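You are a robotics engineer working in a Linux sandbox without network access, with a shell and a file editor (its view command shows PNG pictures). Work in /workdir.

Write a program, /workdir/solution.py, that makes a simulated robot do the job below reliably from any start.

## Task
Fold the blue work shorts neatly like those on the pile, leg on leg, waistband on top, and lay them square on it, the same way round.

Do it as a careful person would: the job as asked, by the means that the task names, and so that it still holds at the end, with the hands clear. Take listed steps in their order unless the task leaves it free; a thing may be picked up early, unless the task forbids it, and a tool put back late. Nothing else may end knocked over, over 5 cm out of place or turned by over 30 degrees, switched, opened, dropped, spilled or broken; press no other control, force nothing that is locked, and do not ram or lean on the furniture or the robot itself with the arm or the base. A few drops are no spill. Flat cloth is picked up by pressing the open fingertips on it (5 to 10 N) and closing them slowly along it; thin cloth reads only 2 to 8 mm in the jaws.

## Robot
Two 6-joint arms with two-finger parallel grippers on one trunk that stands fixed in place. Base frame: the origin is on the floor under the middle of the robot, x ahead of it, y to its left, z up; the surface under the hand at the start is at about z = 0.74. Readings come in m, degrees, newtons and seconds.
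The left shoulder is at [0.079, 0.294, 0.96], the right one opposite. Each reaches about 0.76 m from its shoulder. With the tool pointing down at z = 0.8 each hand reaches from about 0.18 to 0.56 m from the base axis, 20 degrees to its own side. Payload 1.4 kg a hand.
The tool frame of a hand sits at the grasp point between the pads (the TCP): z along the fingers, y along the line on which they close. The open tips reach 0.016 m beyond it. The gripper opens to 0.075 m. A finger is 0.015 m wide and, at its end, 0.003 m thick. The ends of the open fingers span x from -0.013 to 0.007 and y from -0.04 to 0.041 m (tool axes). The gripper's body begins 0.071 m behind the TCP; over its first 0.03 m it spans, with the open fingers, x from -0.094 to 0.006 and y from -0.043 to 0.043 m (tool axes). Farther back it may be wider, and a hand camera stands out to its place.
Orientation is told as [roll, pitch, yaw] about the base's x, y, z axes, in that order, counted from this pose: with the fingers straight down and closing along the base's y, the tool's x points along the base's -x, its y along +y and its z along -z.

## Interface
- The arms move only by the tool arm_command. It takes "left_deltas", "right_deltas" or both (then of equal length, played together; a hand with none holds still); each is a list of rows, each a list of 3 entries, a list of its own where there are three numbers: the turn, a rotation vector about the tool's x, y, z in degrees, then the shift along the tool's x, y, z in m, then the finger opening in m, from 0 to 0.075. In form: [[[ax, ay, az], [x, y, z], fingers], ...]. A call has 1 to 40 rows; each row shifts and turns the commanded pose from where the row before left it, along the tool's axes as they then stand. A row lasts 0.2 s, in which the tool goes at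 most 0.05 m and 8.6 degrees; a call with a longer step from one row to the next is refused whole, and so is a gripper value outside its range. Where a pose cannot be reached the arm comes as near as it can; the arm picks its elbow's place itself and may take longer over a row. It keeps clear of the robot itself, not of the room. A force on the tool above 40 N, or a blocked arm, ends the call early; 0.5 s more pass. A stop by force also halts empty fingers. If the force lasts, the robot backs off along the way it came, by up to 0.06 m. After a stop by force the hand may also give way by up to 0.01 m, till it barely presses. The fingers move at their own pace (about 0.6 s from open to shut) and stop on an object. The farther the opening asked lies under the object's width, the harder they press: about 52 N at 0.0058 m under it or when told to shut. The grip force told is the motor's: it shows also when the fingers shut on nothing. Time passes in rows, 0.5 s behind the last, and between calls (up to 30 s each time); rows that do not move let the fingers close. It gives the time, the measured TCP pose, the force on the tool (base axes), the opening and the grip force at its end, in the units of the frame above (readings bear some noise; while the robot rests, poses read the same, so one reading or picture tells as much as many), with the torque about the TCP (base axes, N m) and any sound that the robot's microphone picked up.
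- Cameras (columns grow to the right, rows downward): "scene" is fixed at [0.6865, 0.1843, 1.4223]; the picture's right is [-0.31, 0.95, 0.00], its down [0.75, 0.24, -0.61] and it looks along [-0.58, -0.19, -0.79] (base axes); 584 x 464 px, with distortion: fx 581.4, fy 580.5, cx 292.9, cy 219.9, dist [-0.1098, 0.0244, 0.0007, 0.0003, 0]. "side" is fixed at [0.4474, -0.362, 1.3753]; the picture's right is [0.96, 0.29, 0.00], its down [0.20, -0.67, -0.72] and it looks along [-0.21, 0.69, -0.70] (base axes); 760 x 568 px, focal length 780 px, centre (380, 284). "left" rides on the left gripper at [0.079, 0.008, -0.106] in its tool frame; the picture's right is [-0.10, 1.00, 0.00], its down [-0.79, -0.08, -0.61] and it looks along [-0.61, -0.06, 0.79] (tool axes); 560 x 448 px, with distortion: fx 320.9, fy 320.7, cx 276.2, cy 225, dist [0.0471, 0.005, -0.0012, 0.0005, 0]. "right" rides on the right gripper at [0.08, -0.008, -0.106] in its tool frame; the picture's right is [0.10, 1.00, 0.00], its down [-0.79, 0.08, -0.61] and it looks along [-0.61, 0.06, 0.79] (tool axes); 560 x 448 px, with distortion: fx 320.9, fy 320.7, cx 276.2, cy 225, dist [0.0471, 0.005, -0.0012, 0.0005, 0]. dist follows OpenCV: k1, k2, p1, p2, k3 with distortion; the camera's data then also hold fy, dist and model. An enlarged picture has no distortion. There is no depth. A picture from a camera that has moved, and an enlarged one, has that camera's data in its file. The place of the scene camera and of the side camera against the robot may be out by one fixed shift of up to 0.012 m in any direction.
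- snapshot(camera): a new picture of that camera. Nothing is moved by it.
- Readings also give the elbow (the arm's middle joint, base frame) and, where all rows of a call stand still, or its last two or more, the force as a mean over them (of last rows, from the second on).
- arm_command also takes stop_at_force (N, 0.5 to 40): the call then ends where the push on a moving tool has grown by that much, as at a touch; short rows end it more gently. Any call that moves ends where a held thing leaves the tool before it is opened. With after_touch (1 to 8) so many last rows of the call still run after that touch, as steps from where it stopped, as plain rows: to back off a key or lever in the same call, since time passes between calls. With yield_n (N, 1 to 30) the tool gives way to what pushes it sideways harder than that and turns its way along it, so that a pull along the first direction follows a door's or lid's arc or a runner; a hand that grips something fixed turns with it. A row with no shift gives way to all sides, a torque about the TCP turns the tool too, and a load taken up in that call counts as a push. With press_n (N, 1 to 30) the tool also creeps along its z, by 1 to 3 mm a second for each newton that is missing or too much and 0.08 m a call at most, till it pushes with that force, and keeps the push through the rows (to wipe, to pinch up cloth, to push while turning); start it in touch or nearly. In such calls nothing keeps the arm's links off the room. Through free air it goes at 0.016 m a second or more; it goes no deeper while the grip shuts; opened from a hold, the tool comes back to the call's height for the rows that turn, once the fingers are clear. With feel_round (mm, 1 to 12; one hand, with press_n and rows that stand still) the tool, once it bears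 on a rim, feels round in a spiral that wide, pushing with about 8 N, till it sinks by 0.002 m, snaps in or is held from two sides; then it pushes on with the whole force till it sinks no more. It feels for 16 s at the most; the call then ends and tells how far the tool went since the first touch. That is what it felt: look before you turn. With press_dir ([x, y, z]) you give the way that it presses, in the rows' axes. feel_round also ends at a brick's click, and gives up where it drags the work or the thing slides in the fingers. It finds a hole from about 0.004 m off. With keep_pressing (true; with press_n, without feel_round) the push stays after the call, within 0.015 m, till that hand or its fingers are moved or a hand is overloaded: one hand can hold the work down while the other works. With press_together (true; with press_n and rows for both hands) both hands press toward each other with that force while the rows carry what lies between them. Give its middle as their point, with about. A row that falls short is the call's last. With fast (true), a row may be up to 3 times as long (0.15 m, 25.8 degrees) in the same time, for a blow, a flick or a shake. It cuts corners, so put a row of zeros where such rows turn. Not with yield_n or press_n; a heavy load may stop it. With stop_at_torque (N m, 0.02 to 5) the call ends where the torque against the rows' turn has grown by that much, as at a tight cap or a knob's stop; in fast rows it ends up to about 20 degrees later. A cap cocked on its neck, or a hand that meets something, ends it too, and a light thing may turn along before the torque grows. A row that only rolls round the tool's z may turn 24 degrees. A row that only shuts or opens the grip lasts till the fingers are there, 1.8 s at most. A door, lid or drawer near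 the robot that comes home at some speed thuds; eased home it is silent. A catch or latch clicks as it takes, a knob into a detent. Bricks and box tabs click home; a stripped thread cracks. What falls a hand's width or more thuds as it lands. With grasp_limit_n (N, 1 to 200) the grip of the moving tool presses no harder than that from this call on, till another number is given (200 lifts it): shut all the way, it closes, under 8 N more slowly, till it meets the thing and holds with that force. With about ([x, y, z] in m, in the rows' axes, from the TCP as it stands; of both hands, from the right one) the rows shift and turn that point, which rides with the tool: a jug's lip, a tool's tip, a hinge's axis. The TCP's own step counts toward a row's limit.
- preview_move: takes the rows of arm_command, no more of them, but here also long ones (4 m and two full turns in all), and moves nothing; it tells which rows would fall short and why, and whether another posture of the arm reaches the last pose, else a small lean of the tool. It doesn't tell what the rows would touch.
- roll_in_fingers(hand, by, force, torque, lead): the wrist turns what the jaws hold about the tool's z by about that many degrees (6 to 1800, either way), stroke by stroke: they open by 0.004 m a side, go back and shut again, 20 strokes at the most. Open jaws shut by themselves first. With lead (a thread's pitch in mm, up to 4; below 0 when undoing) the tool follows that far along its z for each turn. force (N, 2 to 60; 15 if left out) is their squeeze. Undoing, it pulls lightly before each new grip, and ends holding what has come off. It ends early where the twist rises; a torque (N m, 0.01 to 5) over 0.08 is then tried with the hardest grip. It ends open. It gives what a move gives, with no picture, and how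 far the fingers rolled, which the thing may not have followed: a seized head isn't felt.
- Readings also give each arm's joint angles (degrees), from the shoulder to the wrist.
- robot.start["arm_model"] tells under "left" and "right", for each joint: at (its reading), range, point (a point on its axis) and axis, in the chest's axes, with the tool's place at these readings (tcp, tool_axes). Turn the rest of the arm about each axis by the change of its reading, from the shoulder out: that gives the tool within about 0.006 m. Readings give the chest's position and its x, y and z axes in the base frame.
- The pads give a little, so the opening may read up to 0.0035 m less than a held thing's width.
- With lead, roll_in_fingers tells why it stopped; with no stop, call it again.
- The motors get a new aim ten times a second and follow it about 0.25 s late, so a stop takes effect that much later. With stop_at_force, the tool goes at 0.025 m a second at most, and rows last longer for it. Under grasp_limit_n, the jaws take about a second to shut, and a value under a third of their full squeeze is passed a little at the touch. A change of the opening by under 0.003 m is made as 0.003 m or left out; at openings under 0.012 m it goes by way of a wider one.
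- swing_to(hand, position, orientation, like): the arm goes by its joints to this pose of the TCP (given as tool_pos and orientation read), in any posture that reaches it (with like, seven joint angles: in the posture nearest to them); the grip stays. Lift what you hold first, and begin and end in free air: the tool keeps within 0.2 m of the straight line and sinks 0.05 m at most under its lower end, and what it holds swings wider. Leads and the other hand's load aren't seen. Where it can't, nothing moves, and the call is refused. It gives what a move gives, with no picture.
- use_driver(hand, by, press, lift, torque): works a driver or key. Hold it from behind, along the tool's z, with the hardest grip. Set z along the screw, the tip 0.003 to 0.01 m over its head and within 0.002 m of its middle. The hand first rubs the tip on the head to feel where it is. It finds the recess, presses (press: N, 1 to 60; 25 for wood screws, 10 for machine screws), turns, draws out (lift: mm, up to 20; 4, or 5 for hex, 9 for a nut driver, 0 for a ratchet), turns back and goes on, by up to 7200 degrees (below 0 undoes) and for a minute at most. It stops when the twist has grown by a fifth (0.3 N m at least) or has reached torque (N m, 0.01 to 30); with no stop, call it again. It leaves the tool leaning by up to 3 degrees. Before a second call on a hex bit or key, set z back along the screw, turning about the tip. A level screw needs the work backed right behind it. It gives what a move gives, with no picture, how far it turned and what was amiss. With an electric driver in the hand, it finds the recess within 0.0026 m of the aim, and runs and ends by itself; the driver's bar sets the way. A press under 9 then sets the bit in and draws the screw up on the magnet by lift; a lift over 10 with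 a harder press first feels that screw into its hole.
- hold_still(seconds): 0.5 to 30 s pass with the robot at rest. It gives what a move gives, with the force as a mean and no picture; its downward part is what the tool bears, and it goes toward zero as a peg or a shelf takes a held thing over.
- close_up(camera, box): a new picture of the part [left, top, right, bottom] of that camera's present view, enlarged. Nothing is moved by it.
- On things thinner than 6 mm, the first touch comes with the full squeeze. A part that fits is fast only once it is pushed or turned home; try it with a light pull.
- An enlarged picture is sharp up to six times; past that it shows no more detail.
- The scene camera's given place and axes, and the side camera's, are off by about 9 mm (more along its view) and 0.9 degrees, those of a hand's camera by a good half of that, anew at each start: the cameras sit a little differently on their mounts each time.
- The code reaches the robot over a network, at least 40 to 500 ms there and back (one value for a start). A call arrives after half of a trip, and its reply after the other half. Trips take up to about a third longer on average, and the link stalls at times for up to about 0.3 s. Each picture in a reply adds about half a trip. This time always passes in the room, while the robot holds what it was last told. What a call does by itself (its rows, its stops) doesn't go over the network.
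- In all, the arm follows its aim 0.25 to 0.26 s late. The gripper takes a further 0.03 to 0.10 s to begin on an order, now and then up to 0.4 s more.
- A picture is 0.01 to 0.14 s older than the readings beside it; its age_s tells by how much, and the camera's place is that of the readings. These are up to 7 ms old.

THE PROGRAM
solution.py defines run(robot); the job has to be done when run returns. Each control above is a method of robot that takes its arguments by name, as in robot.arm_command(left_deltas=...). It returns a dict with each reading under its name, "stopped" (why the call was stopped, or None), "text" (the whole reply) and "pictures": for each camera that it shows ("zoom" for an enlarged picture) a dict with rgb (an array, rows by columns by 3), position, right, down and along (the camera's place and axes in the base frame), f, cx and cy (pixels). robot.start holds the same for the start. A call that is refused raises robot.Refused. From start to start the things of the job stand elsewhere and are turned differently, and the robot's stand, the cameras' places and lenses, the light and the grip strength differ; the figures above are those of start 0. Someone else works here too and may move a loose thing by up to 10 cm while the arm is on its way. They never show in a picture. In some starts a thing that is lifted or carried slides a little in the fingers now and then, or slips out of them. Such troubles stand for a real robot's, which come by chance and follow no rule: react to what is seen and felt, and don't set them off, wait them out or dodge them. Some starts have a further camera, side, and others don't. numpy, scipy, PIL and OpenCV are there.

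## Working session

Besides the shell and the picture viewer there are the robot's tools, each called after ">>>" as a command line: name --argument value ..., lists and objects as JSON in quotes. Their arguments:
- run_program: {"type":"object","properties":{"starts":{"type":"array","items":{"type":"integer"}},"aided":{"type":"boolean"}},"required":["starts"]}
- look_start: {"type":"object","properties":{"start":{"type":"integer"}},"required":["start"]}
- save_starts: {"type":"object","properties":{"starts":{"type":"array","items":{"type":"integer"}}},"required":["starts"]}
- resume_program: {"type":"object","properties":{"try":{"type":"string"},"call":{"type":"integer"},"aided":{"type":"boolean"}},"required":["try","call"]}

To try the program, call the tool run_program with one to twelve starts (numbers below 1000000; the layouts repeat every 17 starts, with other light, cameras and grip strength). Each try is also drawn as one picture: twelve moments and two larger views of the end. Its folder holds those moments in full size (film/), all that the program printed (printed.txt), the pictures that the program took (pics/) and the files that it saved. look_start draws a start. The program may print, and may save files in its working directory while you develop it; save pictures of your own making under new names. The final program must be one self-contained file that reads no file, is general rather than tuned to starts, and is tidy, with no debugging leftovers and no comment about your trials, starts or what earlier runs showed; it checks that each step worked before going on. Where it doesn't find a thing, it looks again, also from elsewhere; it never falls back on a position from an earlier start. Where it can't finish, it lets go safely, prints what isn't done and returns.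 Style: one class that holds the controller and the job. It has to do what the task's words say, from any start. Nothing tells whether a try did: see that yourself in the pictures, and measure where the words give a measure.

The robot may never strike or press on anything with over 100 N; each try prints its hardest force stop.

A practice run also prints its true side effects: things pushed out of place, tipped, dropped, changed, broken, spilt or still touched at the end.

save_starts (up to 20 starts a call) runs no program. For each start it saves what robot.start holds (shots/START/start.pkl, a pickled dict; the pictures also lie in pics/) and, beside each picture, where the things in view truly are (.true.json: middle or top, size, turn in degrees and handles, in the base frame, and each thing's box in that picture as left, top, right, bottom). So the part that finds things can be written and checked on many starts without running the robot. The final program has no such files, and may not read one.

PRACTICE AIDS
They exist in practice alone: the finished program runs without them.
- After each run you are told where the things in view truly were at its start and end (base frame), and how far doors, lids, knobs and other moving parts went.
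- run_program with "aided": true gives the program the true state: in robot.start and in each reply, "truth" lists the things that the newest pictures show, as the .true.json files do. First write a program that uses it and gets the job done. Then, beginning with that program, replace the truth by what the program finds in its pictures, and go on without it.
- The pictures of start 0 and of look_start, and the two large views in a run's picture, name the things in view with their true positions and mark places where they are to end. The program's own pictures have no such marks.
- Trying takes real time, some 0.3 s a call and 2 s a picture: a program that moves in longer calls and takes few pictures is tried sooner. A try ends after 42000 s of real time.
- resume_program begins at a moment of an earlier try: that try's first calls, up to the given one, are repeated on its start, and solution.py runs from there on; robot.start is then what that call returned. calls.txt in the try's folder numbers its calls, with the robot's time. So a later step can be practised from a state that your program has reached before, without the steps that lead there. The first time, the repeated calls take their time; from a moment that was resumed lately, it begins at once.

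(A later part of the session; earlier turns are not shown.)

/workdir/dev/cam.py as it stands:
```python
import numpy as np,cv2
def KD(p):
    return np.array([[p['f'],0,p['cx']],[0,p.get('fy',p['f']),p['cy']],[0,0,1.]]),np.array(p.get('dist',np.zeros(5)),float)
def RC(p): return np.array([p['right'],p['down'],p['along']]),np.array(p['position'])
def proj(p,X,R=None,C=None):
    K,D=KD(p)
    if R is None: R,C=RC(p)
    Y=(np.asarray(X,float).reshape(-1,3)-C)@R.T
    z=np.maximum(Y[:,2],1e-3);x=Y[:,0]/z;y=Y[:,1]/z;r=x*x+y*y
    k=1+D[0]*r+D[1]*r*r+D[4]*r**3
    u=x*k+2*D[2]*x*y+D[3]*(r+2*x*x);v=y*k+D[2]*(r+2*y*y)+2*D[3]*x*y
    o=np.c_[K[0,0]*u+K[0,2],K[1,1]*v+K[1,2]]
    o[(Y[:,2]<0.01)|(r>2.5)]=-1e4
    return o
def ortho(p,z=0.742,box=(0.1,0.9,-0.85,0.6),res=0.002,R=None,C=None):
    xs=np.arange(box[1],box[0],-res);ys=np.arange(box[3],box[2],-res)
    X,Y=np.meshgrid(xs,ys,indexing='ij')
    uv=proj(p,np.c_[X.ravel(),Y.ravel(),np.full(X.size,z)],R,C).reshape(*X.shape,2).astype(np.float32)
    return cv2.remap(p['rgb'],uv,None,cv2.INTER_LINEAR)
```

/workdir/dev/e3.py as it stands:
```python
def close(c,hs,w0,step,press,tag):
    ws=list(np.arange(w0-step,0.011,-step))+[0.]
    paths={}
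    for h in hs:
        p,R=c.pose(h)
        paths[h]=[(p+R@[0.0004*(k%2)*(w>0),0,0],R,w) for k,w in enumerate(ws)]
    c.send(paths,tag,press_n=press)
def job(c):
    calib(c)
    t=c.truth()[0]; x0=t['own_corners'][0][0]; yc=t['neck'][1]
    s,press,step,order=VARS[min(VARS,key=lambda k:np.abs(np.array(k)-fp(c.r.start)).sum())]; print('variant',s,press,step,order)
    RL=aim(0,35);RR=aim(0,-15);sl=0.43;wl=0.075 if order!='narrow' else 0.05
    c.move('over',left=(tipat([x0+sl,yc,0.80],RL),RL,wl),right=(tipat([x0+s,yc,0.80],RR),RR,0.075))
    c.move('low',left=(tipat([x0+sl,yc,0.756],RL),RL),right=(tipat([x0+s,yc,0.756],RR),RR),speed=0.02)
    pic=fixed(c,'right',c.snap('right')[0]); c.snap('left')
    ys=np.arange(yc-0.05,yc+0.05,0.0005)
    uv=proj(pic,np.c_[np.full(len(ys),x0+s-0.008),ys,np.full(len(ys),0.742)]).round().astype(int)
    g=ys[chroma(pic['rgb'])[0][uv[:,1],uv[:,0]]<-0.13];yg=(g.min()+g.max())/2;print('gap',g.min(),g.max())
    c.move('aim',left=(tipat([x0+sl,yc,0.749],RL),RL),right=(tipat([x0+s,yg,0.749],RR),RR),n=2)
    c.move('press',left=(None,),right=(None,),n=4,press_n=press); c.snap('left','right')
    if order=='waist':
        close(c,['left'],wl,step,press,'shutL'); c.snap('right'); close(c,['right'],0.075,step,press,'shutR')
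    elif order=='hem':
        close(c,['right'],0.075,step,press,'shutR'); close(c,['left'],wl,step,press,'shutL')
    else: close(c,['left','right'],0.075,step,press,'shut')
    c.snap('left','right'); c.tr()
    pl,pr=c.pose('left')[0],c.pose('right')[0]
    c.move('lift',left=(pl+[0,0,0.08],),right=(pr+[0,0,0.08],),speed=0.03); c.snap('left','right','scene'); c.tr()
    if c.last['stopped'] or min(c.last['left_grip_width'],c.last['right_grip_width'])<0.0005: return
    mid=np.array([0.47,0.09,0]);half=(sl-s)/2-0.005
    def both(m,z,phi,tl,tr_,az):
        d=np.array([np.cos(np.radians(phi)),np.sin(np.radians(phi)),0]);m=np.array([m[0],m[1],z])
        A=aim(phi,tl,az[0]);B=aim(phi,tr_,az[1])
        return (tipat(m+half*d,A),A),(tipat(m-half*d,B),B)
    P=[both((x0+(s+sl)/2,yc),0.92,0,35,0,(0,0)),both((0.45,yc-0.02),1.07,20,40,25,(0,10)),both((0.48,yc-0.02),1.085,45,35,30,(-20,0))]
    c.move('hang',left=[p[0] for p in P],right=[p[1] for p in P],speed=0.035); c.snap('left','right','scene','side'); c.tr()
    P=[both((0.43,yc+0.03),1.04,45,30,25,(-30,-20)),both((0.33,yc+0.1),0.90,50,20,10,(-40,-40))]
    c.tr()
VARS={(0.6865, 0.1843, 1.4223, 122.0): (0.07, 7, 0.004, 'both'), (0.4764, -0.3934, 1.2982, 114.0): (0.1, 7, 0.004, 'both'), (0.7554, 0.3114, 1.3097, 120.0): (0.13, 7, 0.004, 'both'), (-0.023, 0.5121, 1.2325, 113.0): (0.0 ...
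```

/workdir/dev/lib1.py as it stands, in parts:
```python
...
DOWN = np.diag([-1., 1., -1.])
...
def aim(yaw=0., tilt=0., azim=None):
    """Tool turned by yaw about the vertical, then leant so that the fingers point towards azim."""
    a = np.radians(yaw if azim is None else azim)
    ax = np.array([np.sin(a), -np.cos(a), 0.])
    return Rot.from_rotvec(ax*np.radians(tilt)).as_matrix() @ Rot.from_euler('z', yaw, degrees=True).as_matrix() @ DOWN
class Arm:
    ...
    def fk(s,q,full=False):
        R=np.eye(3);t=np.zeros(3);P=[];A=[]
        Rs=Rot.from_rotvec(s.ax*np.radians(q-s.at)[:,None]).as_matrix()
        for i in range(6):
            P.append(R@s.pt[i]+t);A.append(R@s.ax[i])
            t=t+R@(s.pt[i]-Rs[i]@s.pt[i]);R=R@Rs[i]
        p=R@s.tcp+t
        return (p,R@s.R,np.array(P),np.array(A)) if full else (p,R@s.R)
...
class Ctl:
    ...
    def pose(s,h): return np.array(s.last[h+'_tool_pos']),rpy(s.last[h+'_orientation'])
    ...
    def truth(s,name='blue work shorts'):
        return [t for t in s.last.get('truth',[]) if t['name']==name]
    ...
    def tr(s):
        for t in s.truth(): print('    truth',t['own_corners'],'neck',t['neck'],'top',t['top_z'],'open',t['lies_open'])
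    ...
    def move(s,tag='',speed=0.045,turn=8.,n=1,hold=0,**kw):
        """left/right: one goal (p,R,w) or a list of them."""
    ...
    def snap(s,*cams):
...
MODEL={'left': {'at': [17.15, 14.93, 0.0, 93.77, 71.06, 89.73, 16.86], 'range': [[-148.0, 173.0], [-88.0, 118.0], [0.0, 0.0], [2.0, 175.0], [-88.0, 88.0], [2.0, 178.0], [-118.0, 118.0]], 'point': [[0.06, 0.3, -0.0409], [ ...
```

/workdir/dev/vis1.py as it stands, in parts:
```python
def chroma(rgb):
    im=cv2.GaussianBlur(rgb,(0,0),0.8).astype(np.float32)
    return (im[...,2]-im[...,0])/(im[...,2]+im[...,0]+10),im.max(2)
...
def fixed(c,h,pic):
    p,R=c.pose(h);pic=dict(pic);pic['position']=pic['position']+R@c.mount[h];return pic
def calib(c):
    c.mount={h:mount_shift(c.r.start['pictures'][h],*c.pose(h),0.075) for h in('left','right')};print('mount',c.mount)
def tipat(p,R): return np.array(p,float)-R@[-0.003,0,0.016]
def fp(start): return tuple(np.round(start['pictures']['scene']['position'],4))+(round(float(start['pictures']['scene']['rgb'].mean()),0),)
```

```bash
cd /workdir; cat > dev/kin.py <<'E'
# ---- analytic reach model
def lean_R(yaw,lean):
    """lean: (...,2) degrees, the horizontal direction the fingers point to."""
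    lean=np.asarray(lean,float);rv=np.stack([lean[...,1],-lean[...,0],0*lean[...,0]],-1)
    return Rot.from_rotvec(rv,degrees=True).as_matrix()@(Rot.from_euler('z',yaw,degrees=True).as_matrix()@DOWN)
TIP=np.array([-0.003,0,0.016])
BALLS=np.array([[-0.07,0.02,-0.088,0.027],[-0.07,-0.02,-0.088,0.027],[-0.015,0.02,-0.088,0.027],[-0.015,-0.02,-0.088,0.027],[0.08,0,-0.108,0.024],[-0.043,0,-0.15,0.04],[-0.043,0,-0.21,0.05]])
def joints(h,p,R):
    """p: TCP (...,3), R (...,3,3) -> shoulder, elbow, wrist pitch, wrist yaw, roll, stretch, azimuth"""
    W=p-R@np.array([0.0434,0,0.1665])-np.array([0.06,0.3 if h=='left' else -0.3,0.96])
    az=np.arctan2(W[...,1],W[...,0]);r=np.stack([np.cos(az),np.sin(az),0*az],-1);t=np.stack([-np.sin(az),np.cos(az),0*az],-1)
    z=R[...,2];zr=(z*r).sum(-1);zt=(z*t).sum(-1);a4=np.arctan2(zr,z[...,2])%(2*np.pi)
    u=np.hypot(W[...,0],W[...,1])-0.02-0.074*np.sin(a4);v=W[...,2]-0.074*np.cos(a4);d=np.hypot(u,v)
    L1,L2=0.264,0.2522
    bend=np.arccos(np.clip((d*d-L1*L1-L2*L2)/(2*L1*L2),-1,1))
    q2=np.arctan2(u,v)-np.arctan2(L2*np.sin(bend),L1+L2*np.cos(bend))
    q3=np.degrees(bend)+13.77;q4=np.degrees(a4-q2)-q3
    ax5=-np.cos(a4)[...,None]*r+np.sin(a4)[...,None]*np.array([0,0,1.])
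    q6=np.degrees(np.arctan2((ax5*R[...,1]).sum(-1),-(ax5*R[...,0]).sum(-1)))
    return np.degrees(q2),q3,q4,np.degrees(np.arcsin(np.clip(zt,-1,1))),q6,d,np.degrees(az)
def slack(h,p,R,floor=0.745):
    """>=0 where the pose is reachable with a margin and clear of platform and table (m)."""
    q2,q3,q4,q5,q6,d,az=joints(h,p,R)
    s=np.minimum.reduce([0.508-d,(85-np.abs(q4))*0.003,(80-np.abs(q5))*0.003,(113-np.abs(q6))*0.003,(165-q3)*0.003,(q2+60)*0.003,(125-np.abs(az))*0.003])
    B=p[...,None,:]+np.einsum('...ij,kj->...ki',R,BALLS[:,:3])
    e=np.abs(B-[0.04,0,0.83])-[0.13,0.42,0.03]
    dist=np.linalg.norm(np.maximum(e,0),axis=-1)+np.minimum(e.max(-1),0)
    return np.minimum.reduce([s,(dist-BALLS[:,3]-0.006).min(-1),(B[...,2]-BALLS[:,3]-floor).min(-1)])
GRID=np.array([(a,b) for a in np.arange(-80,81,2.5) for b in np.arange(-80,81,2.5) if np.hypot(a,b)<=80])
def hold(h,tip,yaw,pref=(0,0),weight=(1,1),level=False,floor=0.745):
    """The pose with its fingertips at tip, jaws across yaw, leaning as near to pref (along, across yaw) as reach allows."""
    c,s=np.cos(np.radians(yaw)),np.sin(np.radians(yaw))
    G=GRID[GRID[:,1]==0] if level else GRID
    R=lean_R(yaw,G@np.array([[c,s],[-s,c]]));p=np.asarray(tip,float)-R@TIP
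    sl=slack(h,p,R,floor)
    k=np.argmin((((G-pref)*weight)**2).sum(1)+1e7*np.maximum(-sl,0))
    if sl[k]<0: print('hold: short',h,np.round(tip,3),yaw,G[k],round(sl[k],3))
    return p[k],R[k]
E
cat > tmp/t.py <<'E'
exec(open('dev/lib1.py').read());exec(open('dev/kin.py').read())
rng=np.random.default_rng(0)
for h in('left','right'):
    A=Arm(MODEL[h],np.array([0,0,.96]))
    for i in range(4):
        q=A.at+rng.uniform(-40,40,6);p,R=A.fk(q);print(h,np.round(q,1),np.round(joints(h,p,R),1))
for h in('left',):
  for z in (0.742,0.79,0.92,1.07):
    print('z',z)
    for yaw in (0,-45,-90):
      for az in (0,-30,-60,-75):
        best=0
        for d in np.arange(0.4,0.8,0.005):
            tip=np.array([0.06+d*np.cos(np.radians(az)),0.3+d*np.sin(np.radians(az)),z]);c,s=np.cos(np.radians(yaw)),np.sin(np.radians(yaw))
            G=GRID[GRID[:,1]==0] if z<0.75 else GRID
            R=lean_R(yaw,G@np.array([[c,s],[-s,c]]));sl=slack(h,tip-R@TIP,R)
            if sl.max()>=0: best=(round(d,3),G[sl.argmax()])
        print('  yaw',yaw,'az',az,best,end=';')
      print()
E
python3 tmp/t.py | sed 's/np.float64//g;s/array//g'
```

```text
left [ 28.1  -3.5  57.   32.4 114.8  49.9] [ -3.5  57.2  32.3  24.9 -49.9   0.5 -28.2]
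left [ 25.7  33.3  97.3 105.9 115.  -22.9] [ 33.2  97.3 105.9  25.   22.9   0.4 -25.7]
left [ 45.7 -22.4 112.1  45.1 118.8  20.2] [-22.5 112.3  45.1  28.8 -20.2   0.3 -45.8]
left [  1.1   8.7  56.   41.  103.4  28.6] [  8.6  56.3  40.8  13.4 -28.7   0.5  -1.2]
right [ 52.6   6.4 123.6 118.7 105.   55.1] [  6.4 123.6 118.7 -14.9  55.1   0.3  52.8]
right [58.5  6.8 54.6 97.9 92.2 27.9] [ 6.7 54.8 97.9 -2.2 27.9  0.5 58.6]
right [ 42.3  46.9 118.6  68.8  95.9  28.8] [ 46.8 118.6  68.9  -5.8  28.8   0.3  42.3]
right [ 51.    2.7  75.2 111.4  68.3  52.9] [  2.7  75.1 111.5  21.7  53.    0.4  51. ]
z 0.742
  yaw 0 az 0 ((0.68), ([45.,  0.]));  yaw 0 az -30 ((0.655), ([45.,  0.]));  yaw 0 az -60 ((0.595), ([45.,  0.]));  yaw 0 az -75 ((0.465), ([-27.5,   0. ]));
  yaw -45 az 0 ((0.63), ([45.,  0.]));  yaw -45 az -30 ((0.675), ([45.,  0.]));  yaw -45 az -60 ((0.675), ([45.,  0.]));  yaw -45 az -75 0;
  yaw -90 az 0 ((0.525), ([10.,  0.]));  yaw -90 az -30 ((0.595), ([45.,  0.]));  yaw -90 az -60 ((0.655), ([45.,  0.]));  yaw -90 az -75 ((0.675), ([45.,  0.]));
z 0.79
  yaw 0 az 0 ((0.735), ([62.5,  0. ]));  yaw 0 az -30 ((0.75), ([ 57.5, -37.5]));  yaw 0 az -60 ((0.765), ([ 45. , -62.5]));  yaw 0 az -75 ((0.7), ([-22.5, -70. ]));
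  yaw -45 az 0 ((0.755), ([50. , 52.5]));  yaw -45 az -30 ((0.74), ([62.5, 15. ]));  yaw -45 az -60 ((0.74), ([ 62.5, -15. ]));  yaw -45 az -75 ((0.75), ([ 57.5, -37.5]));
  yaw -90 az 0 ((0.765), ([17.5, 77.5]));  yaw -90 az -30 ((0.765), ([45. , 62.5]));  yaw -90 az -60 ((0.75), ([57.5, 37.5]));  yaw -90 az -75 ((0.74), ([62.5, 15. ]));
z 0.92
  yaw 0 az 0 ((0.77), ([80.,  0.]));  yaw 0 az -30 ((0.77), ([ 72.5, -32.5]));  yaw 0 az -60 ((0.775), ([ 52.5, -60. ]));  yaw 0 az -75 ((0.78), ([ 32.5, -72.5]));
  yaw -45 az 0 ((0.77), ([60. , 52.5]));  yaw -45 az -30 ((0.77), ([77.5, 17.5]));  yaw -45 az -60 ((0.77), ([ 77.5, -17.5]));  yaw -45 az -75 ((0.76), ([ 60., -50.]));
  yaw -90 az 0 ((0.78), ([17.5, 77.5]));  yaw -90 az -30 ((0.775), ([52.5, 60. ]));  yaw -90 az -60 ((0.77), ([72.5, 32.5]));  yaw -90 az -75 ((0.77), ([77.5, 17.5]));
z 1.07
  yaw 0 az 0 ((0.73), ([80.,  0.]));  yaw 0 az -30 ((0.735), ([ 70. , -37.5]));  yaw 0 az -60 ((0.745), ([ 42.5, -67.5]));  yaw 0 az -75 ((0.75), ([ 27.5, -75. ]));
  yaw -45 az 0 ((0.74), ([60. , 52.5]));  yaw -45 az -30 ((0.73), ([77.5, 17.5]));  yaw -45 az -60 ((0.73), ([ 77.5, -17.5]));  yaw -45 az -75 ((0.735), ([ 70. , -37.5]));
  yaw -90 az 0 ((0.755), ([ 0., 80.]));  yaw -90 az -30 ((0.745), ([42.5, 67.5]));  yaw -90 az -60 ((0.735), ([70. , 37.5]));  yaw -90 az -75 ((0.73), ([77.5, 17.5]));
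```

```bash
cd /workdir; python3 - <<'E'
s=open('dev/e3.py').read()
V=s[s.index('VARS='):]
s=s[:s.index('def job')]+'''def job(c):
    calib(c)
    t=c.truth()[0]; x0=t['own_corners'][0][0]; yc=t['neck'][1]
    s,press,step,order=VARS[min(VARS,key=lambda k:np.abs(np.array(k)-fp(c.r.start)).sum())]; print('variant',s,press,step,order)
    sl=0.43;wl=0.075
    RL=hold('left',[x0+sl,yc,0.742],0,level=True)[1];RR=hold('right',[x0+s,yc,0.742],0,level=True)[1]
    c.move('over',left=(tipat([x0+sl,yc,0.82],RL),RL,wl),right=[(tipat([0.36,yc-0.08,0.9],RR),aim(0),0.075),(tipat([x0+s+0.02,yc,0.80],RR),RR,0.075)])
    c.move('low',left=(tipat([x0+sl,yc,0.756],RL),RL),right=(tipat([x0+s,yc,0.756],RR),RR),speed=0.025)
    pic=fixed(c,'right',c.snap('right')[0]); c.snap('left')
    ys=np.arange(yc-0.05,yc+0.05,0.0005)
    uv=proj(pic,np.c_[np.full(len(ys),x0+s-0.008),ys,np.full(len(ys),0.742)]).round().astype(int)
    g=ys[chroma(pic['rgb'])[0][uv[:,1],uv[:,0]]<-0.13];yg=(g.min()+g.max())/2;print('gap',g.min(),g.max())
    c.move('aim',left=(tipat([x0+sl,yc,0.749],RL),RL),right=(tipat([x0+s,yg,0.749],RR),RR),n=2)
    c.move('press',left=(None,),right=(None,),n=4,press_n=press); c.snap('left','right')
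    if order=='waist':
        close(c,['left'],wl,step,press,'shutL'); c.snap('right'); close(c,['right'],0.075,step,press,'shutR')
    elif order=='hem':
        close(c,['right'],0.075,step,press,'shutR'); close(c,['left'],wl,step,press,'shutL')
    else: close(c,['left','right'],0.075,step,press,'shut')
    c.snap('left','right'); c.tr()
    pl,pr=c.pose('left')[0],c.pose('right')[0]
    c.move('lift',left=(pl+[0,0,0.08],),right=(pr+[0,0,0.08],),speed=0.03); c.snap('left','right','scene'); c.tr()
    if c.last['stopped'] or min(c.last['left_grip_width'],c.last['right_grip_width'])<0.0005: return
    half=(sl-s)/2-0.003
    def both(m,z,phi,pl=(0,0),pr=(0,0)):
        d=np.array([np.cos(np.radians(phi)),np.sin(np.radians(phi)),0]);m=np.array([m[0],m[1],z])
        return hold('left',m+half*d,phi,pl),hold('right',m-half*d,phi,pr)
    def go(tag,P,**k): c.move(tag,left=[p[0] for p in P],right=[p[1] for p in P],**k)
    go('hang',[both((x0+(s+sl)/2,yc),0.92,0,(30,0)),both((0.47,yc),1.03,10,(35,0),(20,0)),both((0.51,yc),1.045,40,(30,-20),(10,-20)),both((0.57,yc),1.045,70,(15,-35),(0,-30))],speed=0.035)
    c.snap('left','right','scene','side'); c.tr()
    u=np.array([-0.94,0.342]);m=np.array([0.57,yc])
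    go('lay',[both(m+u*a,z,70,(15,-30),(0,-25)) for a,z in[(0.05,1.0),(0.12,0.93),(0.2,0.85),(0.28,0.77)]],speed=0.03)
    c.snap('left','right','scene'); c.tr()
    c.move('open',left=(None,None,0.04),right=(None,None,0.04))
    pl,pr=c.pose('left')[0],c.pose('right')[0]
    c.move('up',left=[(pl+[0,0,0.07],),hold('left',[0.40,0.36,1.05],-50,(10,20))],right=[(pr+[0,0,0.07],),hold('right',[0.40,-0.25,1.05],50,(10,-20))])
    c.snap('left','right','scene','side'); c.tr()
'''+V
open('dev/e3.py','w').write(s)
E
cat dev/lib1.py dev/cam.py dev/vis1.py dev/kin.py dev/e3.py > solution.py; sed -i 's/g=ys\[chroma(pic\[.rgb.\])\[0\]\[uv\[:,1\],uv\[:,0\]\]<-0.13\]/g=np.array([yc])/' solution.py; python3 dev/fake.py 0 5 7 17 22 24 34 39 41 51 56 58| grep -E "ERR|UNRE|Error|hold|#.* up"; python3 dev/fake.py 0 | grep "^#"; cat dev/lib1.py dev/cam.py dev/vis1.py dev/kin.py dev/e3.py > solution.py
```

```text
UNREACHABLE hang left 0 [0.61345607 0.09020552 0.86845732] 0.004
ERR reach
UNREACHABLE hang left 0 [0.61345607 0.09020552 0.86845732] 0.004
ERR reach
UNREACHABLE hang left 0 [0.61345607 0.09020552 0.86845732] 0.005
ERR reach
UNREACHABLE hang left 1 [0.61191215 0.09041104 0.89991464] 0.047
ERR reach
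UNREACHABLE hang left 1 [0.61191215 0.09041104 0.89991464] 0.046
ERR reach
UNREACHABLE hang left 1 [0.61191215 0.09041104 0.89991464] 0.047
ERR reach
UNREACHABLE hang left 1 [0.61191215 0.09041104 0.89991464] 0.047
ERR reach
UNREACHABLE hang left 1 [0.61191215 0.09041104 0.89991464] 0.047
ERR reach
UNREACHABLE hang left 0 [0.61345607 0.09020552 0.86845732] 0.005
ERR reach
UNREACHABLE hang left 1 [0.61191215 0.09041104 0.89991464] 0.047
ERR reach
UNREACHABLE hang left 1 [0.61191215 0.09041104 0.89991464] 0.047
ERR reach
UNREACHABLE hang left 0 [0.61345607 0.09020552 0.86845732] 0.004
ERR reach
#1 over t=2.9 wall=0 l [0.615, 0.09, 0.8328] [0.0, -27.5, 0.0] F [-0.5, 0.7, 0.6] w 0.075 0.0 
#1 over t=2.9 wall=0 r [0.2841, 0.09, 0.8163] [0.0, 7.5, 0.0] F [-0.6, -0.5, -0.7] w 0.075 0.1 
#2 low t=4.0 wall=0 l [0.615, 0.09, 0.7688] [0.0, -27.5, 0.0] F [-0.5, 0.7, 0.6] w 0.075 0.0 
#2 low t=4.0 wall=0 r [0.2641, 0.09, 0.7723] [0.0, 7.5, 0.0] F [-0.6, -0.5, -0.7] w 0.075 0.1 
#5 aim t=4.9 wall=0 l [0.615, 0.09, 0.7618] [0.0, -27.5, 0.0] F [-0.5, 0.7, 0.6] w 0.075 0.0 
#5 aim t=4.9 wall=0 r [0.2641, 0.09, 0.7653] [0.0, 7.5, 0.0] F [-0.6, -0.5, -0.7] w 0.075 0.1 
#6 press t=6.2 wall=0 l [0.615, 0.09, 0.757] [0.0, -27.5, 0.0] F [-0.5, 0.7, 0.6] w 0.075 0.0 
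#6 press t=6.2 wall=0 r [0.2641, 0.09, 0.757] [0.0, 7.5, 0.0] F [-0.6, -0.5, -0.7] w 0.075 0.1 
#9 shut t=9.9 wall=0 l [0.615, 0.09, 0.757] [0.0, -27.5, 0.0] F [-0.5, 0.7, 0.6] w 0.005 0.0 
#9 shut t=9.9 wall=0 r [0.2641, 0.09, 0.757] [0.0, 7.5, 0.0] F [-0.6, -0.5, -0.7] w 0.005 0.1 
#12 lift t=11.0 wall=0 l [0.615, 0.09, 0.837] [0.0, -27.5, 0.0] F [-0.5, 0.7, 0.6] w 0.005 0.0 
#12 lift t=11.0 wall=0 r [0.2641, 0.09, 0.837] [0.0, 7.5, 0.0] F [-0.6, -0.5, -0.7] w 0.005 0.1 
```

```bash
cd /workdir; sed -i "s/RL=hold('left',\[x0+sl,yc,0.742\],0,level=True)/RL=hold('left',[x0+sl,yc,0.742],0,(36,0),level=True)/; s/0.92,0,(30,0)),both((0.47,yc),1.03,10,(35,0),(20,0))/0.92,0,(45,0)),both((0.45,yc),1.03,10,(55,-10),(20,0))/; s/40,(30,-20),(10,-20)/40,(40,-35),(10,-20)/; s/70,(15,-35),(0,-30)/70,(15,-50),(0,-35)/" dev/e3.py
cat dev/lib1.py dev/cam.py dev/vis1.py dev/kin.py dev/e3.py > solution.py; sed -i 's/g=ys\[chroma(pic\[.rgb.\])\[0\]\[uv\[:,1\],uv\[:,0\]\]<-0.13\]/g=np.array([yc])/' solution.py; python3 dev/fake.py 0 5 7 17 22 24 34 39 41 51 56 58| grep -E "ERR|UNRE|Error|hold|#.* up"; python3 dev/fake.py 0 | grep "^#"|tail -8; cat dev/lib1.py dev/cam.py dev/vis1.py dev/kin.py dev/e3.py > solution.py
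```

```text
#26 up t=23.2 wall=0 l [0.3922, 0.3609, 1.0643] [20.2, -9.8, -51.7] F [-0.5, 0.7, 0.6] w 0.04 0.0 
#26 up t=23.2 wall=0 r [0.3922, -0.2509, 1.0643] [-20.2, -9.8, 51.7] F [-0.6, -0.5, -0.7] w 0.04 0.1 
#26 up t=23.2 wall=0 l [0.3922, 0.3609, 1.0643] [20.2, -9.8, -51.7] F [-1.0, -0.2, 0.1] w 0.04 0.1 
#26 up t=23.2 wall=0 r [0.3922, -0.2509, 1.0643] [-20.2, -9.8, 51.7] F [-1.3, -0.3, -0.9] w 0.04 0.2 
#26 up t=22.8 wall=0 l [0.3922, 0.3609, 1.0643] [20.2, -9.8, -51.7] F [0.0, 1.0, 0.1] w 0.04 0.1 
#26 up t=22.8 wall=0 r [0.3922, -0.2509, 1.0643] [-20.2, -9.8, 51.7] F [-0.7, -0.5, -0.3] w 0.04 0.0 
#28 up t=26.9 wall=0 l [0.3922, 0.3609, 1.0643] [20.2, -9.8, -51.7] F [-0.5, 0.6, 0.7] w 0.04 0.3 
#28 up t=26.9 wall=0 r [0.3922, -0.2509, 1.0643] [-20.2, -9.8, 51.7] F [0.2, 0.3, 0.2] w 0.04 0.1 
#28 up t=26.9 wall=0 l [0.3922, 0.3609, 1.0643] [20.2, -9.8, -51.7] F [0.1, -0.1, 0.4] w 0.04 0.0 
#28 up t=26.9 wall=0 r [0.3922, -0.2509, 1.0643] [-20.2, -9.8, 51.7] F [-0.7, 0.1, -0.8] w 0.04 0.0 
#28 up t=26.5 wall=0 l [0.3922, 0.3609, 1.0643] [20.2, -9.8, -51.7] F [-0.2, -0.1, 0.3] w 0.04 0.0 
#28 up t=26.5 wall=0 r [0.3922, -0.2509, 1.0643] [-20.2, -9.8, 51.7] F [-0.2, 0.8, -0.7] w 0.04 0.2 
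#27 up t=26.7 wall=0 l [0.3922, 0.3609, 1.0643] [20.2, -9.8, -51.7] F [-1.0, -0.4, -1.1] w 0.04 0.1 
#27 up t=26.7 wall=0 r [0.3922, -0.2509, 1.0643] [-20.2, -9.8, 51.7] F [-0.7, 0.4, -1.1] w 0.04 0.0 
#27 up t=26.7 wall=0 l [0.3922, 0.3609, 1.0643] [20.2, -9.8, -51.7] F [-0.4, 0.8, -0.3] w 0.04 0.1 
#27 up t=26.7 wall=0 r [0.3922, -0.2509, 1.0643] [-20.2, -9.8, 51.7] F [-0.1, -1.0, -0.2] w 0.04 0.1 
#27 up t=26.5 wall=0 l [0.3922, 0.3609, 1.0643] [20.2, -9.8, -51.7] F [-0.3, 0.7, 0.1] w 0.04 0.1 
#27 up t=26.5 wall=0 r [0.3922, -0.2509, 1.0643] [-20.2, -9.8, 51.7] F [0.8, -0.7, -0.4] w 0.04 0.0 
#26 up t=23.2 wall=0 l [0.3922, 0.3609, 1.0643] [20.2, -9.8, -51.7] F [-0.7, 0.5, -0.6] w 0.04 0.1 
#26 up t=23.2 wall=0 r [0.3922, -0.2509, 1.0643] [-20.2, -9.8, 51.7] F [0.2, -1.1, -0.7] w 0.04 0.1 
#26 up t=23.2 wall=0 l [0.3922, 0.3609, 1.0643] [20.2, -9.8, -51.7] F [-1.0, -0.1, -0.4] w 0.04 0.0 
#26 up t=23.2 wall=0 r [0.3922, -0.2509, 1.0643] [-20.2, -9.8, 51.7] F [-0.2, -0.3, -0.4] w 0.04 0.2 
#26 up t=21.6 wall=0 l [0.3922, 0.3609, 1.0643] [20.2, -9.8, -51.7] F [0.2, 0.1, 1.0] w 0.04 0.0 
#26 up t=21.6 wall=0 r [0.3922, -0.2509, 1.0643] [-20.2, -9.8, 51.7] F [-0.3, -1.4, 0.6] w 0.04 0.0 
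#16 hang t=14.9 wall=0 l [0.6172, 0.2542, 1.0541] [-51.0, -13.1, 76.3] F [-0.5, 0.7, 0.6] w 0.005 0.0 
#16 hang t=14.9 wall=0 r [0.4986, -0.0762, 1.0571] [-40.0, -2.3, 70.8] F [-0.6, -0.5, -0.7] w 0.005 0.1 
#21 lay t=18.4 wall=0 l [0.3578, 0.3483, 0.7826] [-30.7, -14.3, 73.9] F [-0.5, 0.7, 0.6] w 0.005 0.0 
#21 lay t=18.4 wall=0 r [0.2407, 0.0183, 0.7853] [-17.5, 0.0, 70.0] F [-0.6, -0.5, -0.7] w 0.005 0.1 
#25 open t=19.1 wall=0 l [0.3578, 0.3483, 0.7826] [-30.7, -14.3, 73.9] F [-0.5, 0.7, 0.6] w 0.04 0.0 
#25 open t=19.1 wall=0 r [0.2407, 0.0183, 0.7853] [-17.5, 0.0, 70.0] F [-0.6, -0.5, -0.7] w 0.04 0.1 
#26 up t=23.2 wall=0 l [0.3922, 0.3609, 1.0643] [20.2, -9.8, -51.7] F [-0.5, 0.7, 0.6] w 0.04 0.0 
#26 up t=23.2 wall=0 r [0.3922, -0.2509, 1.0643] [-20.2, -9.8, 51.7] F [-0.6, -0.5, -0.7] w 0.04 0.1 
```

>>> run_program --starts '[0,5,7,17,22,24,34,39,41,51,56,58]' --aided true

```text
start 0: the program ran to its end; ended at 16 s after 20 calls; force stops 0; side effects: work shorts is still touched; picture: runs/006_start0/film.png
truly, at the start (base frame, m): blue work shorts middle [0.433, 0.09, 0.743], its own corners (two of the hem, then the upper outer ends) [[0.195, 0.407, 0.746], [0.195, -0.227, 0.746], [0.675, -0.108, 0.747], [0.674, 0.285, 0.751]], the middle of its top edge [0.675, 0.09, 0.742], 100% lying open; yellow duster middle [0.342, 0.558, 0.756], its own corners [[0.371, 0.53, 0.743], [0.343, 0.424, 0.741], [0.267, 0.576, 0.766], [0.403, 0.657, 0.741]], 28% lying open; folded blue shorts middle [0.419, -0.413, 0.764], turned -84.0 degrees; folded blue shorts middle [0.424, -0.407, 0.748], turned -87.0 degrees
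truly, at the end (base frame, m): blue work shorts middle [0.449, 0.103, 0.765], its own corners (two of the hem, then the upper outer ends) [[0.253, 0.404, 0.744], [0.202, -0.163, 0.746], [0.677, -0.032, 0.746], [0.706, 0.206, 0.747]], the middle of its top edge [0.668, 0.088, 0.866], 82% lying open
0.3] F [-5.6, -4.4, -1.0] w 0.075 0.0 
    ! right hand out of reach, approached as far as the arm can: row 1 (row 1: the arm would meet the other arm; short by 0.023 m and 1.0 degrees)
    snap ('right',) wall=8
    snap ('left',) wall=9
gap 0.039999999999999994 0.10100000000000005
#5 aim t=5.1 wall=20 l [0.6142, 0.0901, 0.7615] [0.0, -35.0, 0.1] F [-9.0, 4.2, 2.9] w 0.075 0.1 
#5 aim t=5.1 wall=20 r [0.2641, 0.0693, 0.7691] [-0.1, 7.6, 0.6] F [-0.3, -1.4, 1.7] w 0.075 0.1 
#6 press t=6.5 wall=57 l [0.6184, 0.0904, 0.7597] [0.2, -35.2, 0.0] F [-8.5, 2.6, 7.8] w 0.075 0.1 
#6 press t=6.5 wall=57 r [0.2617, 0.0695, 0.7609] [0.1, 8.0, 0.6] F [2.4, 0.5, 8.7] w 0.075 0.0 
    snap ('left', 'right') wall=64
#9 shut t=13.1 wall=264 l [0.6257, 0.0868, 0.7611] [0.1, -36.4, -0.5] F [2.7, -1.5, 3.7] w 0.0133 1.7 stopped in row 15 (left hand): the held thing left the tool; the commanded pose is now the measured one
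#9 shut t=13.1 wall=264 r [0.2643, 0.0609, 0.7624] [-2.1, 7.2, 0.3] F [-1.3, -4.9, 2.4] w 0.0138 1.3 stopped in row 15 (left hand): the held thing left the tool; the commanded pose is now the measured one
    snap ('left', 'right') wall=269
    truth [[0.23, 0.407, 0.744], [0.2, -0.204, 0.744], [0.672, -0.084, 0.745], [0.696, 0.244, 0.75]] neck [0.677, 0.081, 0.774] top 0.777 open 0.94
#12 lift t=14.4 wall=289 l [0.6208, 0.0875, 0.8335] [0.3, -35.2, -0.6] F [3.9, -1.6, -3.7] w 0.0044 51.6 
#12 lift t=14.4 wall=289 r [0.266, 0.0614, 0.8256] [-1.9, 7.2, 0.3] F [3.9, 4.2, -1.7] w 0.0044 51.6 
    ! right hand out of reach, approached as far as the arm can: row 3 (row 3: the arm would meet the other arm; short by 0.011 m and 0.0 degrees)
    snap ('left', 'right', 'scene') wall=297
    truth [[0.245, 0.405, 0.744], [0.199, -0.176, 0.746], [0.676, -0.053, 0.746], [0.704, 0.22, 0.749]] neck [0.672, 0.084, 0.842] top 0.847 open 0.86
#16 hang t=15.6 wall=312 l [0.6162, 0.0891, 0.8565] [0.4, -37.2, -0.4] F [10.4, -4.5, -1.0] w 0.0044 52.8 
#16 hang t=15.6 wall=312 r [0.2649, 0.0651, 0.8403] [-1.7, 6.5, 0.6] F [-1.1, -2.7, -2.2] w 0.0044 52.6 
    ! right hand out of reach, approached as far as the arm can: row 1 (row 1: the arm would meet the other arm; short by 0.015 m and 1.0 degrees)
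    snap ('left', 'right', 'scene', 'side') wall=322
    truth [[0.253, 0.404, 0.744], [0.202, -0.163, 0.746], [0.677, -0.032, 0.746], [0.706, 0.206, 0.747]] neck [0.668, 0.088, 0.866] top 0.872 open 0.82
UNREACHABLE lay right 5 [ 0.37865637 -0.0096707   0.9446353 ] 0.011
ERR reach

start 5: the program ran to its end; ended at 14 s after 15 calls; force stops 0; side effects: none; picture: runs/006_start5/film.png
truly, at the start (base frame, m): blue work shorts middle [0.433, 0.09, 0.743], its own corners (two of the hem, then the upper outer ends) [[0.195, 0.407, 0.746], [0.195, -0.227, 0.746], [0.675, -0.108, 0.747], [0.674, 0.285, 0.751]], the middle of its top edge [0.675, 0.09, 0.742], 100% lying open; folded blue shorts middle [0.342, -0.403, 0.764], turned -84.0 degrees; folded blue shorts middle [0.347, -0.396, 0.748], turned -87.0 degrees; yellow duster middle [0.342, 0.558, 0.756], its own corners [[0.371, 0.53, 0.743], [0.343, 0.424, 0.741], [0.267, 0.576, 0.766], [0.403, 0.657, 0.741]], 28% lying open
truly, at the end (base frame, m): blue work shorts middle [0.437, 0.09, 0.742], its own corners (two of the hem, then the upper outer ends) [[0.199, 0.405, 0.745], [0.198, -0.225, 0.744], [0.678, -0.109, 0.745], [0.678, 0.285, 0.75]], the middle of its top edge [0.68, 0.09, 0.742], 100% lying open; folded blue shorts middle [0.347, -0.396, 0.748], turned -87.0 degrees; folded blue shorts middle [0.342, -0.403, 0.764], turned -84.0 degrees
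y([ 0.0023542 ,  0.00234001, -0.00818951])}
variant 0.1 7 0.004 both
#1 over t=2.8 wall=7 l [0.6113, 0.0907, 0.8314] [-0.5, -34.9, 0.0] F [-2.5, 2.1, 1.0] w 0.0751 0.1 
#1 over t=2.8 wall=7 r [0.3523, 0.0155, 0.9096] [-0.1, -0.2, 0.2] F [-2.3, -2.5, 0.0] w 0.0751 0.1 
    ! right hand out of reach, approached as far as the arm can: row 10 (row 10: the arm would meet the other arm; short by 0.023 m and 0.0 degrees)
#2 low t=3.7 wall=10 l [0.6118, 0.0906, 0.823] [-0.4, -34.8, 0.0] F [4.8, -2.4, 0.6] w 0.0751 0.0 
#2 low t=3.7 wall=10 r [0.3521, 0.0156, 0.9095] [-0.1, -0.2, 0.2] F [-1.0, -1.6, 0.6] w 0.0751 0.0 
    ! right hand out of reach, approached as far as the arm can: row 1 (row 1: the arm would meet the other arm; short by 0.024 m and 0.0 degrees)
    snap ('right',) wall=11
    snap ('left',) wall=13
gap 0.06200000000000001 0.10900000000000006
#5 aim t=4.9 wall=15 l [0.6124, 0.0902, 0.81] [0.3, -34.8, -0.2] F [-2.8, 1.6, 2.3] w 0.0751 0.1 
#5 aim t=4.9 wall=15 r [0.3511, 0.0172, 0.906] [-0.2, -0.2, 0.2] F [0.2, -0.2, 1.1] w 0.0751 0.0 
    ! left hand out of reach, approached as far as the arm can: row 1 (row 1: the arm would meet the other arm; short by 0.003 m and 0.0 degrees)
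    ! right hand out of reach, approached as far as the arm can: row 1 (row 1: the arm would meet the other arm; short by 0.039 m and 0.0 degrees)
#6 press t=6.4 wall=18 l [0.6201, 0.0896, 0.8009] [0.1, -35.2, 0.1] F [-7.2, 3.0, 0.4] w 0.0751 0.1 
#6 press t=6.4 wall=18 r [0.351, 0.0168, 0.8939] [-0.2, -0.1, 0.2] F [2.1, 1.7, 1.1] w 0.0751 0.1 
    snap ('left', 'right') wall=22
#9 shut t=12.0 wall=121 l [0.6536, 0.0881, 0.7636] [-0.4, -36.0, 0.6] F [-8.7, 2.5, 7.5] w 0.0 45.4 
#9 shut t=12.0 wall=121 r [0.3508, 0.0179, 0.8318] [0.0, 0.0, 0.0] F [0.4, -0.5, 1.6] w 0.0 42.7 
    snap ('left', 'right') wall=135
    truth [[0.199, 0.405, 0.745], [0.198, -0.224, 0.745], [0.678, -0.109, 0.745], [0.678, 0.284, 0.75]] neck [0.68, 0.09, 0.742] top 0.757 open 1.0
#12 lift t=13.7 wall=157 l [0.648, 0.0918, 0.8142] [0.3, -34.5, 0.0] F [2.0, -0.9, -1.4] w 0.0 44.9 
#12 lift t=13.7 wall=157 r [0.3522, 0.0186, 0.9079] [-0.1, 0.1, 0.0] F [-2.7, -2.6, -1.2] w 0.0 43.8 
    ! left hand out of reach, approached as far as the arm can: row 3 (row 3: the arm is stretched; short by 0.019 m and 0.0 degrees)
    snap ('left', 'right', 'scene') wall=162
    truth [[0.199, 0.405, 0.745], [0.198, -0.225, 0.744], [0.678, -0.109, 0.745], [0.678, 0.285, 0.75]] neck [0.68, 0.09, 0.742] top 0.757 open 1.0

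start 7: the program ran to its end; ended at 12 s after 15 calls; force stops 0; side effects: none; picture: runs/006_start7/film.png
truly, at the start (base frame, m): blue work shorts middle [0.433, 0.09, 0.743], its own corners (two of the hem, then the upper outer ends) [[0.195, 0.407, 0.746], [0.195, -0.227, 0.746], [0.675, -0.108, 0.747], [0.674, 0.285, 0.751]], the middle of its top edge [0.675, 0.09, 0.742], 100% lying open; folded blue shorts middle [0.407, -0.406, 0.764], turned -89.0 degrees; folded blue shorts middle [0.412, -0.4, 0.748], turned -91.0 degrees; yellow duster middle [0.342, 0.558, 0.756], its own corners [[0.371, 0.53, 0.743], [0.343, 0.424, 0.741], [0.268, 0.576, 0.766], [0.403, 0.657, 0.741]], 28% lying open
truly, at the end (base frame, m): blue work shorts middle [0.433, 0.09, 0.743], its own corners (two of the hem, then the upper outer ends) [[0.195, 0.407, 0.746], [0.195, -0.227, 0.746], [0.675, -0.108, 0.747], [0.674, 0.285, 0.751]], the middle of its top edge [0.675, 0.09, 0.742], 100% lying open; folded blue shorts middle [0.407, -0.406, 0.764], turned -89.0 degrees; folded blue shorts middle [0.412, -0.4, 0.748], turned -91.0 degrees
.4, 3.0, 1.1] w 0.075 0.1 
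#1 over t=2.6 wall=6 r [0.3568, 0.0148, 0.9122] [0.0, -0.1, 0.4] F [-5.7, -4.7, -1.7] w 0.075 0.1 
    ! right hand out of reach, approached as far as the arm can: row 9 (row 9: the arm would meet the other arm; short by 0.037 m and 0.0 degrees)
#2 low t=3.4 wall=7 l [0.6131, 0.0915, 0.8311] [-0.4, -35.1, 0.2] F [-0.5, 1.2, 2.1] w 0.075 0.0 
#2 low t=3.4 wall=7 r [0.3569, 0.0149, 0.9122] [0.1, -0.2, 0.4] F [-5.0, -3.5, -1.3] w 0.075 0.1 
    ! left hand out of reach, approached as far as the arm can: row 1 (row 1: the arm would meet the other arm; short by 0.008 m and 0.0 degrees)
    ! right hand out of reach, approached as far as the arm can: row 1 (row 1: the arm would meet the other arm; short by 0.023 m and 0.0 degrees)
    snap ('right',) wall=9
    snap ('left',) wall=10
gap 0.07150000000000002 0.11350000000000006
#5 aim t=4.5 wall=12 l [0.6133, 0.0916, 0.8298] [-0.4, -35.2, 0.2] F [-0.2, 1.1, 1.1] w 0.075 0.0 
#5 aim t=4.5 wall=12 r [0.3569, 0.015, 0.9122] [0.1, -0.2, 0.4] F [-3.6, -4.4, -0.7] w 0.075 0.1 
    ! left hand out of reach, approached as far as the arm can: row 1 (row 1: the arm would meet the other arm; short by 0.015 m and 0.0 degrees)
    ! right hand out of reach, approached as far as the arm can: row 1 (row 1: the arm would meet the other arm; short by 0.042 m and 0.0 degrees)
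#6 press t=6.0 wall=15 l [0.6216, 0.0907, 0.8192] [-0.4, -35.2, 0.4] F [-10.2, 4.3, 0.3] w 0.075 0.1 
#6 press t=6.0 wall=15 r [0.3563, 0.0142, 0.9002] [-0.2, 0.1, 0.3] F [-4.7, -4.7, -0.9] w 0.075 0.0 
    snap ('left', 'right') wall=19
#9 shut t=10.1 wall=28 l [0.6467, 0.0912, 0.7837] [-0.2, -35.4, 0.4] F [-8.7, 3.2, 0.3] w 0.0 42.2 
#9 shut t=10.1 wall=28 r [0.3563, 0.0145, 0.8565] [-0.2, 0.1, 0.1] F [-0.1, 0.2, 0.1] w 0.0 37.6 
    snap ('left', 'right') wall=31
    truth [[0.195, 0.407, 0.746], [0.195, -0.227, 0.746], [0.675, -0.108, 0.747], [0.674, 0.285, 0.751]] neck [0.675, 0.09, 0.742] top 0.758 open 1.0
#12 lift t=11.7 wall=35 l [0.6449, 0.0923, 0.8414] [-0.1, -35.0, 0.3] F [5.7, -1.1, -2.4] w 0.0 42.6 
#12 lift t=11.7 wall=35 r [0.3574, 0.0132, 0.9335] [-0.1, 0.0, 0.0] F [-0.1, 1.9, 0.2] w 0.0 37.5 
    ! left hand out of reach, approached as far as the arm can: row 3 (row 3: the arm is stretched; short by 0.018 m and 0.0 degrees)
    snap ('left', 'right', 'scene') wall=40
    truth [[0.195, 0.407, 0.746], [0.195, -0.227, 0.746], [0.675, -0.108, 0.747], [0.674, 0.285, 0.751]] neck [0.675, 0.09, 0.742] top 0.758 open 1.0

start 17: the program ran to its end; ended at 31 s after 22 calls; force stops 0; side effects: work shorts is still touched; picture: runs/006_start17/film.png
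truly, at the start (base frame, m): blue work shorts middle [0.433, 0.09, 0.743], its own corners (two of the hem, then the upper outer ends) [[0.195, 0.407, 0.746], [0.195, -0.227, 0.746], [0.675, -0.108, 0.747], [0.674, 0.285, 0.751]], the middle of its top edge [0.675, 0.09, 0.742], 100% lying open; yellow duster middle [0.342, 0.558, 0.756], its own corners [[0.371, 0.53, 0.743], [0.343, 0.424, 0.741], [0.267, 0.576, 0.766], [0.403, 0.657, 0.741]], 28% lying open; folded blue shorts middle [0.419, -0.413, 0.764], turned -84.0 degrees; folded blue shorts middle [0.424, -0.407, 0.748], turned -87.0 degrees
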